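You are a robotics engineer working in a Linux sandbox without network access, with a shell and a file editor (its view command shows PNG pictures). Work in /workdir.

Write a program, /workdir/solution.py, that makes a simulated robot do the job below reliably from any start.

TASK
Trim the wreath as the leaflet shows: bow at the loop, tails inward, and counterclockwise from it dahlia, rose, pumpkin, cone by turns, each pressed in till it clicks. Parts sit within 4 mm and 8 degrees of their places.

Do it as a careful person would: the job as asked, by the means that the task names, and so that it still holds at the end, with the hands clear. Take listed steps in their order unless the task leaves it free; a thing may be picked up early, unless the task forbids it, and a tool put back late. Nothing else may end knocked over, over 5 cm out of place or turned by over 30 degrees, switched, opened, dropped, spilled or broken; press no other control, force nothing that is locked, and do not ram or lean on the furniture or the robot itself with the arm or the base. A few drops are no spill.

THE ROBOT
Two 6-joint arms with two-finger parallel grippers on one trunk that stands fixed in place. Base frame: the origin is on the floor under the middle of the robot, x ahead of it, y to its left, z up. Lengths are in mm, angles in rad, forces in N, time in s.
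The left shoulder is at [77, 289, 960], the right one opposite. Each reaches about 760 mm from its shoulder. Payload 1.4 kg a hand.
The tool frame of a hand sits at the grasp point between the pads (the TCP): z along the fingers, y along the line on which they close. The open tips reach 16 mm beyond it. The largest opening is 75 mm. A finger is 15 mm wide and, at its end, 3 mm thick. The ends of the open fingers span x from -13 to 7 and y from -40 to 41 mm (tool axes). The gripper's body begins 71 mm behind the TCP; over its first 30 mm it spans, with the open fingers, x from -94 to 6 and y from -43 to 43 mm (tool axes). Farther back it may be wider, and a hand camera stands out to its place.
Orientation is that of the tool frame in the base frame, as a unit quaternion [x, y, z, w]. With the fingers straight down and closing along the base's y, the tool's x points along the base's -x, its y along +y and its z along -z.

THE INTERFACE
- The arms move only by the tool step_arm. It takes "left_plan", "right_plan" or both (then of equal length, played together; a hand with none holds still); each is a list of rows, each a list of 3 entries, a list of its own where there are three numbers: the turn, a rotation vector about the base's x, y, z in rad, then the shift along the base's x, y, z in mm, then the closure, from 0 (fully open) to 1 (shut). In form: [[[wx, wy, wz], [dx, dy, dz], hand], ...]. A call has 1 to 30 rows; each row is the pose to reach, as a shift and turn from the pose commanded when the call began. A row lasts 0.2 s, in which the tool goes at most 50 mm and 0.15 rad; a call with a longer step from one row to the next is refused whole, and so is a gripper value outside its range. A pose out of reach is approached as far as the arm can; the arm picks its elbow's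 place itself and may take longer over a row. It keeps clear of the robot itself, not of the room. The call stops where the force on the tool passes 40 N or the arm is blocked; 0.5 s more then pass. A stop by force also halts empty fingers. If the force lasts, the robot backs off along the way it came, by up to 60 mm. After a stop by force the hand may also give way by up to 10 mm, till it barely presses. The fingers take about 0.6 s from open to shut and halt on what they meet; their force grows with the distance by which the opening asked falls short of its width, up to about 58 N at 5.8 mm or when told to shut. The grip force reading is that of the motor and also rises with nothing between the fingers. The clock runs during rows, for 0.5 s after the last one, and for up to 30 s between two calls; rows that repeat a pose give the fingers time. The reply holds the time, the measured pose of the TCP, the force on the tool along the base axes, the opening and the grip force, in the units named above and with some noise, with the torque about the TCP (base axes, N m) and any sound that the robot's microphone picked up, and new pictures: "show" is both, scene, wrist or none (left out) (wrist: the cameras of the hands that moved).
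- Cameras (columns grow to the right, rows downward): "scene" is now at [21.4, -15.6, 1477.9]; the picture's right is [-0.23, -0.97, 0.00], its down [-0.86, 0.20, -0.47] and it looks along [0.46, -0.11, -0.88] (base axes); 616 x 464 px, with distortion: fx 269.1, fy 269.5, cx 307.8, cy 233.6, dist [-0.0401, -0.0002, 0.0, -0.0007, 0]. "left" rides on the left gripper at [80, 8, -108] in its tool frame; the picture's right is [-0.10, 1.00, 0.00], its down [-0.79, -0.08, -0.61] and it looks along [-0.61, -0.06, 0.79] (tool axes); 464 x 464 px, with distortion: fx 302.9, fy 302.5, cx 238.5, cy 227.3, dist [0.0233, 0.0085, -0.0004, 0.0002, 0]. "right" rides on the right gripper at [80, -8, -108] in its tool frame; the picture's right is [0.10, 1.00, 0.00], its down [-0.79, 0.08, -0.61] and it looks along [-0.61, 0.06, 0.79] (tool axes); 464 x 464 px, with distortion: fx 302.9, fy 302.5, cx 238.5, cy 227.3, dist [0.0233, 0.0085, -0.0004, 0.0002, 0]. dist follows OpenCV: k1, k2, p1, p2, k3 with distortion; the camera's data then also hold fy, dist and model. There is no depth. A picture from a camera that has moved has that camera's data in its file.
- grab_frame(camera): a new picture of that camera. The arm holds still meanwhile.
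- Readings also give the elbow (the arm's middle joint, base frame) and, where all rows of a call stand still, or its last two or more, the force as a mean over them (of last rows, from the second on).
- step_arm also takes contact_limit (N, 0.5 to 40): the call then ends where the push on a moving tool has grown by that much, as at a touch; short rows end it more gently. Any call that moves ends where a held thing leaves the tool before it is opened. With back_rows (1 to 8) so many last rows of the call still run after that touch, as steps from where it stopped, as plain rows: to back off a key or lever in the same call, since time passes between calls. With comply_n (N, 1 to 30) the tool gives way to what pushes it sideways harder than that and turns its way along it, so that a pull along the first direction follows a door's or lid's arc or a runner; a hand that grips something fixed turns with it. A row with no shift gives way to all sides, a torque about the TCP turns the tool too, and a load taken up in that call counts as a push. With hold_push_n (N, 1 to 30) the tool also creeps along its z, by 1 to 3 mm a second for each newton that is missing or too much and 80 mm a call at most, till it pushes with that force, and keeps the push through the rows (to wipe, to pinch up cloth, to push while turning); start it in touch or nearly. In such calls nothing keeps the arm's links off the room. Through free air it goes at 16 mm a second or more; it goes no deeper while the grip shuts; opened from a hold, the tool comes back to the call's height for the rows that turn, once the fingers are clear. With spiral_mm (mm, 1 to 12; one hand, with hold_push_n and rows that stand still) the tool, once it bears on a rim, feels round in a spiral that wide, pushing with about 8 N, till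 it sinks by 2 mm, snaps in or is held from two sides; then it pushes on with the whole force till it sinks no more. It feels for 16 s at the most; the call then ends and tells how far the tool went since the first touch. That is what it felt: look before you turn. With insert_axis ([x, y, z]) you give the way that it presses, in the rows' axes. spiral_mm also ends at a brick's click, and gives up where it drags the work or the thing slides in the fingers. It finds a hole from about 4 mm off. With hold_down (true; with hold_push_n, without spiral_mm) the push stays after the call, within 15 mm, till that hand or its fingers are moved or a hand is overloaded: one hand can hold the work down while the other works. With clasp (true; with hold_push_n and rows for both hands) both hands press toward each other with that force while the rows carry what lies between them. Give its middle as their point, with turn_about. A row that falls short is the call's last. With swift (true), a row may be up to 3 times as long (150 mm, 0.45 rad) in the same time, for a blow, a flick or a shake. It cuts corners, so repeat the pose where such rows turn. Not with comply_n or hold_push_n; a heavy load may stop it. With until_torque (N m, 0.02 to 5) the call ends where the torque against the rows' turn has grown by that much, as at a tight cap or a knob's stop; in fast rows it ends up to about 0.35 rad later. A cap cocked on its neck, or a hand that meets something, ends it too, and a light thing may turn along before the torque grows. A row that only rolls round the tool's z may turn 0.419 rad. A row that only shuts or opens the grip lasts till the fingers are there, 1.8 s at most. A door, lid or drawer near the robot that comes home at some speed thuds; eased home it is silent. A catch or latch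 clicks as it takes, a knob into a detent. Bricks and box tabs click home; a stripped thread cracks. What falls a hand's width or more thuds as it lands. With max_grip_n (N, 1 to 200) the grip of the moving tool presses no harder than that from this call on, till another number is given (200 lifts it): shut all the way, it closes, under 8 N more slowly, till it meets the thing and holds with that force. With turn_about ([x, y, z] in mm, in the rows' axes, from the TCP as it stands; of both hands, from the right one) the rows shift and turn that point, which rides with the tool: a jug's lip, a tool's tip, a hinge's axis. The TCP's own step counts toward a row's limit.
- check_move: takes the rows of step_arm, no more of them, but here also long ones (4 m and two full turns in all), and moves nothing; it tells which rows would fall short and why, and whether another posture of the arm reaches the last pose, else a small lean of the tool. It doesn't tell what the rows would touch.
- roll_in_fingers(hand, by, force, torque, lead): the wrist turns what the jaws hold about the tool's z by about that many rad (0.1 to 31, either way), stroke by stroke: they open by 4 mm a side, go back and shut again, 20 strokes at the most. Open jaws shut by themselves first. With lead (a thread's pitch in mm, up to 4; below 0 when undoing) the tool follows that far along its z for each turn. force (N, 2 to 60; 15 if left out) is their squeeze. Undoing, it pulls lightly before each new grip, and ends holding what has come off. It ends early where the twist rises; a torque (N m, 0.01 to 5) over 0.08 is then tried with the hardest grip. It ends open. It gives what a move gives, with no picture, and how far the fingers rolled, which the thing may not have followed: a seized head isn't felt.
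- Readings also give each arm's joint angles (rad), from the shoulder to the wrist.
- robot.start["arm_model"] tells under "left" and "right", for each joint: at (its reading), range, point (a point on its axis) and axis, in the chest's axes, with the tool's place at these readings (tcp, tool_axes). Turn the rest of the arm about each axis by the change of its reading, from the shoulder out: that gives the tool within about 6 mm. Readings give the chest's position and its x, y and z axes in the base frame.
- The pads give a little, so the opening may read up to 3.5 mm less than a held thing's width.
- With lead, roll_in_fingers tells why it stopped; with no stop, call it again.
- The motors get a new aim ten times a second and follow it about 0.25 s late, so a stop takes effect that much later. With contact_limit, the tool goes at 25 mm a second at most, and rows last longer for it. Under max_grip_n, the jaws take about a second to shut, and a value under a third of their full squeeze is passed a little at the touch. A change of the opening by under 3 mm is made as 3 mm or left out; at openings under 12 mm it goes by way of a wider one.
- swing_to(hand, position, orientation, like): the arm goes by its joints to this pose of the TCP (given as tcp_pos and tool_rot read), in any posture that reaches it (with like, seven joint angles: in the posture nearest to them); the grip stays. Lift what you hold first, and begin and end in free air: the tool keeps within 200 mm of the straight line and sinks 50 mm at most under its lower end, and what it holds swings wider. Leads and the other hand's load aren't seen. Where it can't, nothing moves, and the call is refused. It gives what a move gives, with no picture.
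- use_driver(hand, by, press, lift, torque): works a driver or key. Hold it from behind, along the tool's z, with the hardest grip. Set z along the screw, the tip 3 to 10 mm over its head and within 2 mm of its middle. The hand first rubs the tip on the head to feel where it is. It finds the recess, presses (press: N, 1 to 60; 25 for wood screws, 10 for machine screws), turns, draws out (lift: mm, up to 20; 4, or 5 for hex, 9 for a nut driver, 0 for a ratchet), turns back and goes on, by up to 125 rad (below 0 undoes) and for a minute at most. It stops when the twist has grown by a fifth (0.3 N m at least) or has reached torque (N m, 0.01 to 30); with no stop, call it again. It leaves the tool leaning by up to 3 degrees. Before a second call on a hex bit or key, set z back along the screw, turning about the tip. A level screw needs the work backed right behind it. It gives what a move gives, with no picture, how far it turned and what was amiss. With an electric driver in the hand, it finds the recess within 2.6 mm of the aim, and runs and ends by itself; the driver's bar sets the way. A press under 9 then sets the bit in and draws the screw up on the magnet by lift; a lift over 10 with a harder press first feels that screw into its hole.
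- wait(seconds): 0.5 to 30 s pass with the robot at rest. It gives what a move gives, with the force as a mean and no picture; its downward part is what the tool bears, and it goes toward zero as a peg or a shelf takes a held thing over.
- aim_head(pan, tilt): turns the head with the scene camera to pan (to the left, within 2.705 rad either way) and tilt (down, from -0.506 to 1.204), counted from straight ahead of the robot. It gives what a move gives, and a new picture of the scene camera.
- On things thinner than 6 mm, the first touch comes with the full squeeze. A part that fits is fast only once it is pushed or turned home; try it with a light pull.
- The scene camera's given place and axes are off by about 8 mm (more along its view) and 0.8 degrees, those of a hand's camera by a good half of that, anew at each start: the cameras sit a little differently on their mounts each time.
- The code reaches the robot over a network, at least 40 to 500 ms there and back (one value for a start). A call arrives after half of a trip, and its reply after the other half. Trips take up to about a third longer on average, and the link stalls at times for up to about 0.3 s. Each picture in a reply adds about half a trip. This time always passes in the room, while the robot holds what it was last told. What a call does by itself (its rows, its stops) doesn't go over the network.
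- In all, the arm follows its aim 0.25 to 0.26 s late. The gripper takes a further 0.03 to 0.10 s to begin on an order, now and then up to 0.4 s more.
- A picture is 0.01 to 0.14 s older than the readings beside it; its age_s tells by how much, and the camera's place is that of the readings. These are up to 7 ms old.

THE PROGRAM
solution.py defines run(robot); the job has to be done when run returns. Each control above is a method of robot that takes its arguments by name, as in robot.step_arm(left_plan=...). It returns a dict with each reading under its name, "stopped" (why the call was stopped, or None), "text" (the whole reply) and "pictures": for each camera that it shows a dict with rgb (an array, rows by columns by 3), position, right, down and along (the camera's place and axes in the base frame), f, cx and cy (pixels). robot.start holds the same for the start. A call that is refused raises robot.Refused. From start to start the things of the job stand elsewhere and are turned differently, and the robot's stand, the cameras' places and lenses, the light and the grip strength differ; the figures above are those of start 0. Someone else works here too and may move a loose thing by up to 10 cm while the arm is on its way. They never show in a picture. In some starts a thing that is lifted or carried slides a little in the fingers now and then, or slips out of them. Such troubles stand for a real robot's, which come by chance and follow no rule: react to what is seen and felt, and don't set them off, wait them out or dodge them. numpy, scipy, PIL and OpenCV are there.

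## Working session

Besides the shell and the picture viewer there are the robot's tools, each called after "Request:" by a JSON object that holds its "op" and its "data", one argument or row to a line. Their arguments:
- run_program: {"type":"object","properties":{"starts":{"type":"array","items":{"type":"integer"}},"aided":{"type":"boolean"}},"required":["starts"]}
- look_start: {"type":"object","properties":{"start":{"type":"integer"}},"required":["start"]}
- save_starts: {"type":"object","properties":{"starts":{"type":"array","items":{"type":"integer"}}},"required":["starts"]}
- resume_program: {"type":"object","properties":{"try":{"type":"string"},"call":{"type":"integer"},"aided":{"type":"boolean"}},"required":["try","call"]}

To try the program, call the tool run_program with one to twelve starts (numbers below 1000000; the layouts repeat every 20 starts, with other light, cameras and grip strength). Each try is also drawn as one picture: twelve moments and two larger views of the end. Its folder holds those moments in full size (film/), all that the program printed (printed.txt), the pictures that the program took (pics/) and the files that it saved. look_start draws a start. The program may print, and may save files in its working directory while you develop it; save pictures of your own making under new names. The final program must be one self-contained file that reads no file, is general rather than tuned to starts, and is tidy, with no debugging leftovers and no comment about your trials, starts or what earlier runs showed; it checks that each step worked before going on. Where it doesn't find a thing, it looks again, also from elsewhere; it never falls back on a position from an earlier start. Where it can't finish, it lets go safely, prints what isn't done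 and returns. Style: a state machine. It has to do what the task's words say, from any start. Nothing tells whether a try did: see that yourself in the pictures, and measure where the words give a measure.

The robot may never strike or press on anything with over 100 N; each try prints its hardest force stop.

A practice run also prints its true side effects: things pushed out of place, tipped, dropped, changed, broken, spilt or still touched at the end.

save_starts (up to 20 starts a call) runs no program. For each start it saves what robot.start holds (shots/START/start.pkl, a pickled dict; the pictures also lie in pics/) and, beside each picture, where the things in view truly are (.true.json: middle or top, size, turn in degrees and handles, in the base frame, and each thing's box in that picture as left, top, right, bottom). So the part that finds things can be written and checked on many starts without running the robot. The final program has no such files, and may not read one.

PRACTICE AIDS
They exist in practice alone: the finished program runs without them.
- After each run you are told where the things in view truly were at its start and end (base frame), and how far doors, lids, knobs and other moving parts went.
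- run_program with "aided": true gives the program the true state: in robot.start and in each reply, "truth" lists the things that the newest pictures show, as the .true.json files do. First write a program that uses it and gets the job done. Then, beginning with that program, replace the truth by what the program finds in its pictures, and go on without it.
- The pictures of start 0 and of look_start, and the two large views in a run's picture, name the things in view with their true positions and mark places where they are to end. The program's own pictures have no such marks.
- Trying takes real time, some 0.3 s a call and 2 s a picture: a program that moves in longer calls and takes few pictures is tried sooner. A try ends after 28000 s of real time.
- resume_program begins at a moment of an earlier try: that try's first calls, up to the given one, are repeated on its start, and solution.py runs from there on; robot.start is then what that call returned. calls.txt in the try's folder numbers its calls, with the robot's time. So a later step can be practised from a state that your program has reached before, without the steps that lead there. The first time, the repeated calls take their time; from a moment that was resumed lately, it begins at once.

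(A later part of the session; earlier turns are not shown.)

```bash
cd /workdir && cat src/e_boards.py src/f_room.py src/k_spot.py
```

```text
# ---------------------------------------------------------------- ring, racks and calibration

RING_INNER, RING_OUTER = 94.0, 166.0
RACK_HALF = np.array([147.0, 67.0])
RACK_DEPTH = 12.0


@dataclass(eq=False)
class Board:
    """A flat wooden thing with a known pattern of holes; where is its x, y and yaw."""
    where: np.ndarray

    def pose(self, where=None):
        where = self.where if where is None else where
        return Pose(np.r_[where[:2], BOARD_Z], axis_turn(2, where[2]))

    def holes(self, where=None):
        return self.pose(where).place(lift(self.PATTERN, 0.0))


class Ring(Board):
    """The wreath: its loop lies on its x axis, and its holes count counterclockwise from there."""
    PATTERN = axis_turn(2, rad(np.r_[0, np.linspace(31, 329, 16)]))[:, :2, 0] * np.r_[130, [142, 118] * 8][:, None]

    @staticmethod
    def outline(xy):
        return np.abs(norm(xy) - (RING_INNER + RING_OUTER) / 2) - (RING_OUTER - RING_INNER) / 2


class Rack(Board):
    PATTERN = np.array(list(itertools.product([-120.0, -40.0, 40.0, 120.0], [-40.0, 40.0])))

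    @staticmethod
    def outline(xy):
        return box_distance(xy, RACK_HALF)


def find_holes(rgb):
    """Pixels of small dark spots that have plain wood all round them."""
    image = blur(rgb.astype(np.float32), 0.7)
    red = image[..., 0]
    dark = red < 0.6 * cv2.morphologyEx(red, cv2.MORPH_CLOSE, disc(15))
    count, labels, stats, _ = cv2.connectedComponentsWithStats(dark.astype(np.uint8))
    found = []
    for label in range(1, count):
        x, y, w, h, area = stats[label]
        if area < 4 or max(w, h) > 36 or min(x, y) < 4 or x + w > rgb.shape[1] - 4 or y + h > rgb.shape[0] - 4:
            continue
        window = np.s_[y - 4:y + h + 4, x - 4:x + w + 4]
        spot = (labels[window] == label).astype(np.uint8)
        r, g, b = image[window][cv2.dilate(spot, disc(4)) > cv2.dilate(spot, disc(2))].T
        level = np.median(r)
        wooden = np.mean((r > 1.25 * b) & (r > 1.06 * g) & (r < 1.5 * g))
        if wooden < 0.9 or np.percentile(r, 8) < 0.78 * level or red[window][spot > 0].min() > 0.55 * level:
            continue
        weight = np.clip((0.9 - red[window] / level) / 0.4, 0, 1) * cv2.dilate(spot, disc(1))
        rows, columns = np.mgrid[window]
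        found.append(np.array([(weight * columns).sum(), (weight * rows).sum()]) / weight.sum())
    return np.array(found).reshape(-1, 2)


def pair_up(spots, expected, slopes):
    """Pairs spots with expected pixels that may be off together, by slopes @ unit noise.

    Returns the evidence over the best rival pairing, the spots' and the pixels' indices.
    """
    count = len(expected)
    flat = slopes.reshape(2 * count, -1)
    start = flat @ flat.T + np.diag(0.35 ** 2 + 0.03 ** 2 * (flat ** 2).sum(1))

    def evidence(mean, cover):
        blocks = cover.reshape(count, 2, count, 2)[np.arange(count), :, np.arange(count)] + 1e-6 * np.eye(2)
        miss = spots[:, None] - mean.reshape(-1, 2)
        square = np.einsum("sni,nij,snj->sn", miss, np.linalg.inv(blocks), miss)
        return np.where(square < 16, 10.0 - 0.5 * np.log(np.linalg.det(blocks)) - square / 2, -np.inf)

    found = {frozenset(): 0.0}
    for seed in map(tuple, np.argwhere(evidence(expected, start) > -6)):
        if any(seed in pairs for pairs in found):
            continue
        mean, cover, pairs, total = expected.ravel(), start, [], 0.0
        gains, pair = evidence(mean, cover), seed
        while not pairs or gains[pair] > 0:
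            total += gains[pair]
            pairs.append(pair)
            rows = slice(2 * pair[1], 2 * pair[1] + 2)
            gain = cover[:, rows] @ np.linalg.inv(cover[rows, rows])
            mean, cover = mean + gain @ (spots[pair[0]] - mean[rows]), cover - gain @ cover[rows]
            gains = evidence(mean, cover)
            gains[[spot for spot, _ in pairs]] = gains[:, [hole for _, hole in pairs]] = -np.inf
            pair = np.unravel_index(gains.argmax(), gains.shape)
        found[frozenset(pairs)] = total
    best = max(found, key=found.get)
    rival = max(total for pairs, total in found.items() if not pairs & best)
    return (found[best] - rival, *np.array(sorted(best), int).reshape(-1, 2).T)


class Calibration:
    """Fits the errors of both arms and the boards' places to the holes and fingertips seen."""
    WOBBLE = rad([0.06, 0.06, 0.06, 0.09, 0.12, 0.09])
    BOARD_SPREAD, SHARED_SPREAD = [7.0, 7.0, rad(1.5)], [8.0, 8.0, 0.0]

    def __init__(self, models, boards):
        self.models = models
        self.boards = boards
        size = len(ArmModel.PRIOR)
        self.slots = {hand: np.arange(size) + size * i for i, hand in enumerate(HANDS)}
        self.board_slots = 2 * size + np.arange(3 * len(boards))
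        for model in models.values():
            model.errors = ArmModel.PRIOR.copy()
        self.mean = self._state()
        shared = np.tile(np.diag(self.SHARED_SPREAD) ** 2, (len(boards), len(boards)))
        self.prior = self.doubt = block_diag(np.diag(ArmModel.SPREAD ** 2), np.diag(ArmModel.SPREAD ** 2),
                                             np.diag(self.BOARD_SPREAD * len(boards)) ** 2 + shared)
        self.sightings = []

    def _state(self):
        return np.concatenate([self.models[hand].errors for hand in HANDS] + [board.where for board in self.boards])

    def holes(self, nudge=0.0):
        places = (self._state()[self.board_slots] + nudge).reshape(-1, 3)
        return np.concatenate([board.holes(where) for board, where in zip(self.boards, places)])

    def _expect(self, view, fingertips=False):
        """Pixels of all holes (or the fingertips), and their slopes by the state and by this pose's wobble."""
        model = self.models[view.camera]
        steps = model.SPREAD * 1e-3
        errors = model.errors + np.vstack([np.zeros(len(steps)), np.diag(steps)])
        cameras = model.mount(errors) if fingertips else model.tool(view.q, errors) @ model.mount(errors)
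        seen = view.pixels(cameras.local(FINGERTIPS if fingertips else self.holes()))
        slopes = np.zeros(seen.shape[1:] + self.mean.shape)
        slopes[..., self.slots[view.camera]] = np.moveaxis(seen[1:] - seen[0], 0, -1) / steps
        if not fingertips:
            for slot, nudge in zip(self.board_slots, 1e-4 * np.eye(len(self.board_slots))):
                slopes[..., slot] = (view.pixels(cameras[0].local(self.holes(nudge))) - seen[0]) / 1e-4
        return seen[0], slopes, slopes[..., self.slots[view.camera][:6]] * self.WOBBLE

    def match(self, view, needed, covered):
        """Indices and pixels of the uncovered holes that a hand's picture shows; of a rack, three or none."""
        spots = find_holes(view.rgb)
        expected, slopes, wobble = self._expect(view)
        near = np.setdiff1d(np.flatnonzero(view.inside(expected, -60)), list(covered))
        if len(spots) and len(near):
            spread = np.concatenate([slopes @ np.linalg.cholesky(self.doubt), 1.5 * wobble], -1)
            evidence, mine, theirs = pair_up(spots, expected[near], 1.3 * spread[near])
            if evidence > needed:
                owners = np.repeat(range(len(self.boards)), [len(board.PATTERN) for board in self.boards])[near[theirs]]
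                sure = (owners == 0) | (np.bincount(owners)[owners] > 2)
                return near[theirs][sure], spots[mine][sure]
        return np.zeros(0, int), np.zeros((0, 2))

    def add(self, view, needed=12.0, covered=()):
        """Takes in a hand's picture and gives it the best pose; tells which holes it showed."""
        indices, pixels = self.match(view, needed, covered)
        if len(indices):
            self.sightings.append((view, indices, pixels, False))
            self.solve()
        model, q = self.models[view.camera], view.q
        if len(indices):
            expected, _, wobble = self._expect(view)
            wobble = 2.0 * wobble[indices].reshape(-1, 6)
            miss = (pixels - expected[indices]).ravel()
            q = q + 2.0 * self.WOBBLE * np.linalg.solve(wobble.T @ wobble + 0.3 ** 2 * np.eye(6), wobble.T @ miss)
        view.pose = model.tool(q) @ model.mount()
        return indices

    def add_fingertips(self, views):
        pixels = find_fingertips(views, self.models[views[0].camera].mount())
        if pixels is not None:
            self.sightings.append((views[0], [0, 1], pixels, True))
            self.solve()
        return pixels is not None

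    def solve(self):
        for step in range(2):
            normal = np.linalg.inv(self.prior)
            pull = normal @ (self.mean - self._state())
            for view, indices, pixels, fingertips in self.sightings:
                expected, slopes, wobble = (values[indices].reshape(2 * len(indices), -1)
                                            for values in self._expect(view, fingertips))
                noise = (0.7 if fingertips else 0.3) ** 2 * np.eye(len(wobble)) + wobble @ wobble.T
                white = np.linalg.inv(np.linalg.cholesky(noise))
                miss, slopes = white @ (pixels.ravel() - expected[:, 0]), white @ slopes
                trust = 1 / (1 + (miss / 4) ** 2) if step else np.ones(len(miss))
                normal += slopes.T @ (slopes * trust[:, None])
                pull += slopes.T @ (miss * trust)
            self.doubt = np.linalg.inv(normal)
            state = self._state() + self.doubt @ pull
            for hand in HANDS:
                self.models[hand].errors = state[self.slots[hand]]
            for board, where in zip(self.boards, state[self.board_slots].reshape(-1, 3)):
                board.where = where

    def digest(self):
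        """Folds the pictures so far into the prior; the boards may creep a little from here on."""
        self.doubt[self.board_slots, self.board_slots] += np.array([0.4, 0.4, rad(0.15)] * len(self.boards)) ** 2
        self.mean, self.prior, self.sightings = self._state(), self.doubt, []

    def relocate(self, board, where, doubt):
        """A board may have been moved and is now about there."""
        self.digest()
        slots = self.board_slots.reshape(-1, 3)[self.boards.index(board)]
        self.doubt[slots, slots] += np.square([doubt, doubt, doubt / RING_OUTER])
        board.where = self.mean[slots] = where


FINGERTIPS = np.array([[4.7, -38.7, 16.0], [4.7, 38.7, 16.0]])


def find_fingertips(views, mount):
    """Pixels of the open fingers' ends, from pictures in which only the background changes."""
    image = blur(np.max([view.rgb.max(2) for view in views], 0).astype(np.float32), 0.6)
    found = []
    for tip in FINGERTIPS:
        near, root = views[0].pixels(mount.local([tip, tip + [0.0, 3.0 * np.sign(tip[1]), -20.0]]))
        along = unit(near - root)
        steps = np.arange(-28.0, 28.0, 0.25)
        grid = near + steps[:, None, None] * along + steps[None, :, None] * [along[1], -along[0]]
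        patch = sample(image, grid)
        dark = (patch < np.percentile(patch, [3, 50]).mean()).astype(np.uint8)
        _, labels = cv2.connectedComponents(dark)
        finger = labels == np.bincount(labels[0][dark[0] > 0], minlength=1).argmax()
        end = np.flatnonzero(finger.any(1)).max()
        if not dark[0].any() or end > len(steps) - 8:
            return None
        found.append(grid[max(end - 8, 0):end + 1][finger[max(end - 8, 0):end + 1]].mean(0))
    span, expected = np.diff(found, axis=0)[0], np.diff(views[0].pixels(mount.local(FINGERTIPS)), axis=0)[0]
    return np.array(found) if norm(span - expected) < 0.09 * norm(expected) else None
# ---------------------------------------------------------------- the table, from the head's picture

CELL = 2.0
GRID_X, GRID_Y = np.arange(120.0, 1000.0, CELL), np.arange(-760.0, 760.0, CELL)
GRID = np.stack(np.meshgrid(GRID_X, GRID_Y, indexing="ij"), -1)
YAWS = rad(np.arange(-180.0, 180.0))
BLOCK_HALF = np.array([28.0, 28.0, 13.0])
LEAFLET_WIDTH, LEAFLET_RISE = 420.0, np.array([148.0, 0.0, 265.0])


def lift(xy, z):
    xy = np.asarray(xy, float)
    return np.concatenate([xy, np.full(xy.shape[:-1] + (1,), z)], -1)


def from_above(view, image, z):
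    return sample(image, view.project(lift(GRID, z)))


def at_grid(plan, xy):
    return sample(plan, (xy[..., ::-1] - [GRID_Y[0], GRID_X[0]]) / CELL)


def peak(plan):
    index = np.unravel_index(plan.argmax(), plan.shape)
    return GRID[index], plan[index]


def disc_mean(plan, radius):
    kernel = disc(int(radius / CELL)).astype(np.float32)
    return cv2.filter2D(plan.astype(np.float32), -1, kernel / kernel.sum())


def box_distance(local, half):
    beyond = np.abs(local) - half
    return norm(np.maximum(beyond, 0)) + np.minimum(beyond.max(-1), 0)


def in_plan(where, xy):
    """Points of the table's plane in the axes of a thing at (x, y, yaw)."""
    return (xy - where[:2]) @ axis_turn(2, where[2])[:2, :2]


def stencil_fit(plan, outline, size):
    """For every cell, how well a shape there is filled and has an empty border."""
    distance = outline(square_grid(size, CELL))
    body, border = distance < -3, (distance > 5) & (distance < 17)
    return cv2.filter2D(plan.astype(np.float32), -1, body / body.sum() - border / border.sum(),
                        borderType=cv2.BORDER_CONSTANT)


def square_grid(half, step):
    steps = np.arange(-half, half + step / 2, step)
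    return np.stack(np.meshgrid(steps, steps, indexing="ij"), -1)


def fit_dots(dots, pattern, centre, yaws):
    """The x, y and yaw, near a centre, at which a pattern of holes covers most dark dots, and how well it does."""
    shifts = centre + square_grid(12.0, 1.5).reshape(-1, 2)
    scores = at_grid(dots, shifts[:, None, None] + pattern @ np.swapaxes(axis_turn(2, yaws)[:, :2, :2], 1, 2)).mean(-1)
    shift, yaw = np.unravel_index(scores.argmax(), scores.shape)
    return np.r_[shifts[shift], yaws[yaw]], scores.max()


def traced(board, where, before, after):
    """The place in a later picture of a board that stood there in an earlier one."""
    def patch(view, xy):
        return sample(blur(np.log(np.float32(view.rgb) + 10), 0.8), view.project(lift(where[:2] + xy, BOARD_Z)))
    near, shifts = square_grid(200.0, 4.0), square_grid(120.0, 4.0)
    scene, best = patch(after, square_grid(320.0, 4.0)), (np.inf, where)
    for yaw in rad(np.arange(-40.0, 40.1, 2.0)):
        mask = np.float32(board.outline(near @ axis_turn(2, where[2] + yaw)[:2, :2]) < 10)
        misfit = cv2.matchTemplate(scene, patch(before, near @ axis_turn(2, yaw)[:2, :2]), cv2.TM_SQDIFF, mask=mask)
        if misfit.min() / mask.sum() < best[0]:
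            best = (misfit.min() / mask.sum(), where + np.r_[shifts.reshape(-1, 2)[misfit.argmin()], yaw])
    return best[1]


def find_leaflet(view, ring):
    """The middle of the leaflet's foot and its yaw, from the four edges of the slanted sheet."""
    light = np.log(blur(view.rgb.astype(np.float32).mean(2), 0.7) + 5)
    along, across = np.linspace(0.03, 0.97, 16)[:, None], np.array([0.0, LEAFLET_WIDTH, 0.0])
    edges = [((along - 0.5) * across, -unit(LEAFLET_RISE)), ((along - 0.5) * across + LEAFLET_RISE, unit(LEAFLET_RISE)),
             (along * LEAFLET_RISE + across / 2, unit(across)), (along * LEAFLET_RISE - across / 2, -unit(across))]
    feet = ring.where[:2] + np.array(list(itertools.product(np.arange(170.0, 380, 5), np.arange(-220.0, 220, 5))))
    best = (-np.inf, None)
    for yaw in rad(np.arange(-22.0, 22.1, 2)):
        sheets = Pose(lift(feet, TABLE_Z), axis_turn(2, yaw))
        steps = [sample(light, view.project(sheets.place(points - 5 * out)))
                 - sample(light, view.project(sheets.place(points + 5 * out))) for points, out in edges]
        scores = np.clip(np.concatenate(steps, 1), -0.2, 0.2).mean(1)
        if scores.max() > best[0]:
            best = (scores.max(), np.r_[feet[scores.argmax()], yaw])
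    return best[1]


def find_block(top, wood, strip):
    """The place of the bow's block on a strip of the table; where it doesn't show, the bow hides it."""
    red, green, blue = np.moveaxis(top, 2, 0)
    orange = cv2.dilate(np.uint8((green < 0.66 * red) & (blue < 0.7 * green) & (red > 0.55)), disc(3)) > 0
    fits = stencil_fit(wood & strip & ~orange, lambda xy: box_distance(xy, BLOCK_HALF[:2]), 46)
    place, fit = peak(fits * (disc_mean(strip, 24) > 0.95))
    if fit < 0.25:
        place, _ = peak(disc_mean(strip & (green < 0.6 * red) & (blue > 0.75 * green), 40))
    return np.r_[place, 0.0]


def strongest_step(profile, places, allowed):
    change = np.convolve(profile, np.r_[np.ones(6), -np.ones(6)], "same")
    return places[np.where(allowed, change, -np.inf).argmax()]


@dataclass
class Room:
    """The fixed things; block and leaflet are (x, y, yaw), wall is a y and front an x."""
    ring: Ring
    racks: list
    block: np.ndarray
    leaflet: np.ndarray
    wall: float
    front: float

    @property
    def boards(self):
        return [self.ring, *self.racks]

    @property
    def left(self):
        """How far to the left the job's things may lie."""
        return max([rack.where[1] for rack in self.racks] + [self.ring.where[1] + 260]) + 215


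def table_plans(view):
    """The table's colours from above, where it is wood, the dark dots in that, and the ring's middle or None."""
    top = from_above(view, view.rgb, BOARD_Z).astype(np.float32) + 1
    middle = (np.abs(GRID[..., 0] - 560) < 240) & (np.abs(GRID[..., 1]) < 400)
    plain = top.max(2) < 1.3 * top.min(2)
    top /= np.median(top[middle & plain], 0) if (middle & plain).any() else top.mean()
    red, green, blue = np.moveaxis(top, 2, 0)
    centre, fit = peak(stencil_fit(blue < 0.8 * np.maximum(red, green), Ring.outline, 186))
    dots = np.clip(1 - red / cv2.morphologyEx(red, cv2.MORPH_CLOSE, disc(4)), 0, 0.5)
    wood = (blue < 0.75 * red) & (green > 0.66 * red) & (green < 0.92 * red) & (red > 0.55)
    return top, wood, blur(dots * (blur(wood.astype(np.float32), 2.0) > 0.45), 0.8), centre if fit > 0.6 else None


def scaled_pose(view):
    """The head camera's pose, moved along its line to the ring till the ring's holes have their true spacing."""
    _, _, dots, centre = table_plans(view)
    if centre is None:
        return view.pose
    scale = max(np.arange(0.92, 1.081, 0.008), key=lambda size: fit_dots(dots, size * Ring.PATTERN, centre, YAWS)[1])
    return view.pose.shifted((1 / scale - 1) * (view.pose.pos - lift(centre, BOARD_Z)))


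def find_room(view):
    """Finds the ring, the racks and the table's bounds; None if no ring is in the picture."""
    top, wood, dots, centre = table_plans(view)
    if centre is None:
        return None
    ring = Ring(fit_dots(dots, Ring.PATTERN, centre, YAWS)[0])
    wood &= norm(GRID - ring.where[:2]) > RING_OUTER + 8
    racks = []
    for side in HANDS.values():
        fits = stencil_fit(wood, Rack.outline, 166)
        centre, fit = peak(fits * (np.abs(side * (GRID[..., 1] - ring.where[1]) - 300) < 140))
        if fit > 0.45:
            racks.append(Rack(fit_dots(dots, Rack.PATTERN, centre, rad(np.arange(-8.0, 8.1)))[0]))
            wood &= Rack.outline(in_plan(racks[-1].where, GRID)) > 14
    right = min([rack.where[1] - RACK_HALF[1] for rack in racks] + [ring.where[1] - RING_OUTER])
    low = np.log(from_above(view, view.rgb, TABLE_Z).astype(np.float32) + 1)
    beside = low[np.abs(GRID_X - ring.where[0] - 100) < 220]
    warmth = np.percentile(beside[..., 0] - beside[..., 2], 20, 0)
    wall = strongest_step(warmth, GRID_Y, np.abs(GRID_Y - right + 190) < 110)
    before = low[:, np.abs(GRID_Y - ring.where[1]) < 330]
    front = strongest_step(np.median(before[..., 2], 1), GRID_X,
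                           (GRID_X > GRID_X[8]) & (GRID_X < ring.where[0] - RING_OUTER - 5))
    strip = (GRID[..., 0] > front + 15) & (GRID[..., 1] > wall) & (GRID[..., 1] < right)
    return Room(ring, racks, find_block(top, wood, strip), find_leaflet(view, ring), wall, front)
# ---------------------------------------------------------------- spotting parts from afar

SPOT_Z = 770.0
LONGEST_REACH = 780.0
LOOP = np.array([186.0, 0.0, -10.0])


@dataclass(eq=False)
class Spot:
    """Where a part seems to be, and how much the place looks like it."""
    part: Part
    score: float


def likely_part(view, kind, xy, sockets):
    """A part that shows at this place of the plan: upright in a hole if there is one, else on the table."""
    pixel = view.project(lift([xy], SPOT_Z))
    misses = norm(sockets[:, :2] - view.at_height(pixel, BOARD_Z - RACK_DEPTH + kind.waist)[0, :2])
    if kind.round and misses.min() < 11:
        return Part(kind, Pose(sockets[misses.argmin()] - RACK_DEPTH * UP, np.eye(3)))
    return Part(kind, Pose(view.at_height(pixel, TABLE_Z + 26)[0] - kind.waist * UP, np.eye(3)))


def speckle(image):
    """How much the brightness of plain grey pixels varies in every direction, as among a rose's petals."""
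    smooth = blur(image, 0.5)
    plain = (np.ptp(smooth, axis=2) < 0.085 * (smooth.sum(2) + 0.06)) & (smooth[..., 1] > 0.33)
    plain = cv2.erode(plain.astype(np.float32), np.ones((3, 3), np.uint8))
    light = np.log(smooth.mean(2) + 0.05)
    slopes = [np.tanh(slope / 0.08) * plain for slope in np.gradient(light - cv2.medianBlur(light, 5))]
    xx, xy, yy = (blur(a * b, 2.6) for a, b in itertools.combinations_with_replacement(slopes, 2))
    return np.sqrt(np.maximum((xx + yy) / 2 - np.hypot((xx - yy) / 2, xy), 0))


def kind_plans(view, white):
    """For each kind, a plan of the table that nears 1 where the picture has a blob like it."""
    image = view.rgb.astype(np.float32) / np.float32(white)
    top = shaded(from_above(view, image, SPOT_Z), 12.0)
    maps = {name: np.clip(2 * sure - 1, 0, 1) for name, sure in colour_maps(top).items()}
    plans = {kind: disc_mean(maps[kind.colour], 16) - 0.8 * np.maximum(disc_mean(maps[kind.colour], 44) - 0.25, 0)
             for kind in (DAHLIA, PUMPKIN, CONE)}
    coloured = disc_mean(np.maximum.reduce([maps[kind.colour] for kind in plans]), 34)
    plans[ROSE] = 2.4 * disc_mean(from_above(view, speckle(image), SPOT_Z), 14) - 0.2 - np.maximum(coloured - 0.1, 0)
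    plans[BOW] = 2 * disc_mean(maps["red"] * soft(top[..., 2] / (top[..., 0] + 0.02) - 0.33, 0.12), 44)
    return plans


def spot_parts(view, white, room, sockets, known):
    """Blobs that look like parts, apart from the known ones."""
    plans = kind_plans(view, white)
    rays = lift(GRID, SPOT_Z) - view.pose.pos
    free = (GRID[..., 0] > room.front - 10) & (GRID[..., 1] > room.wall) & (GRID[..., 1] < room.left)
    free &= view.inside(view.project(lift(GRID, SPOT_Z)), 4)
    for back in (0.0, 0.05, 0.1, 0.2, 0.3):
        x, y = np.moveaxis(in_plan(room.leaflet, GRID - back * rays[..., :2]), -1, 0)
        sheet = -back * rays[..., 2] * LEAFLET_RISE[0] / LEAFLET_RISE[2]
        free &= (np.abs(y) > LEAFLET_WIDTH / 2 + 14) | (x < sheet - 6)
    taken = [part.pose.place(height * UP) for part in known for height in (25.0, part.kind.corners[:, 2].max() - 10)]
    for place in view.at_height(view.project([room.ring.pose().place(LOOP), *taken]), SPOT_Z):
        free &= norm(GRID - place[:2]) > 28
    free &= np.minimum(*(norm(GRID - arm_base(hand)[:2]) for hand in HANDS)) < LONGEST_REACH
    doubts = (0.15 * (Ring.outline(GRID - room.ring.where[:2]) < 8)
              + 0.25 * (box_distance(in_plan(room.leaflet, GRID) - [150, 0], [150, LEAFLET_WIDTH / 2]) < 25))
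    spots = []
    for kind in (BOW, PUMPKIN, DAHLIA, CONE, ROSE):
        plan = blur(plans[kind].astype(np.float32), 1.5) * free
        tops = np.argwhere((plan > 0.3) & (plan == cv2.dilate(plan, disc(10))))
        for index in sorted(map(tuple, tops), key=lambda index: -plan[index]):
            if free[index] and (kind is not DAHLIA or plans[BOW][index] < 0.35):
                spots.append(Spot(likely_part(view, kind, GRID[index], sockets), plan[index] - doubts[index]))
                free &= (norm(GRID - GRID[index]) > 26) | (plan[index] < 0.45)
    return spots
```

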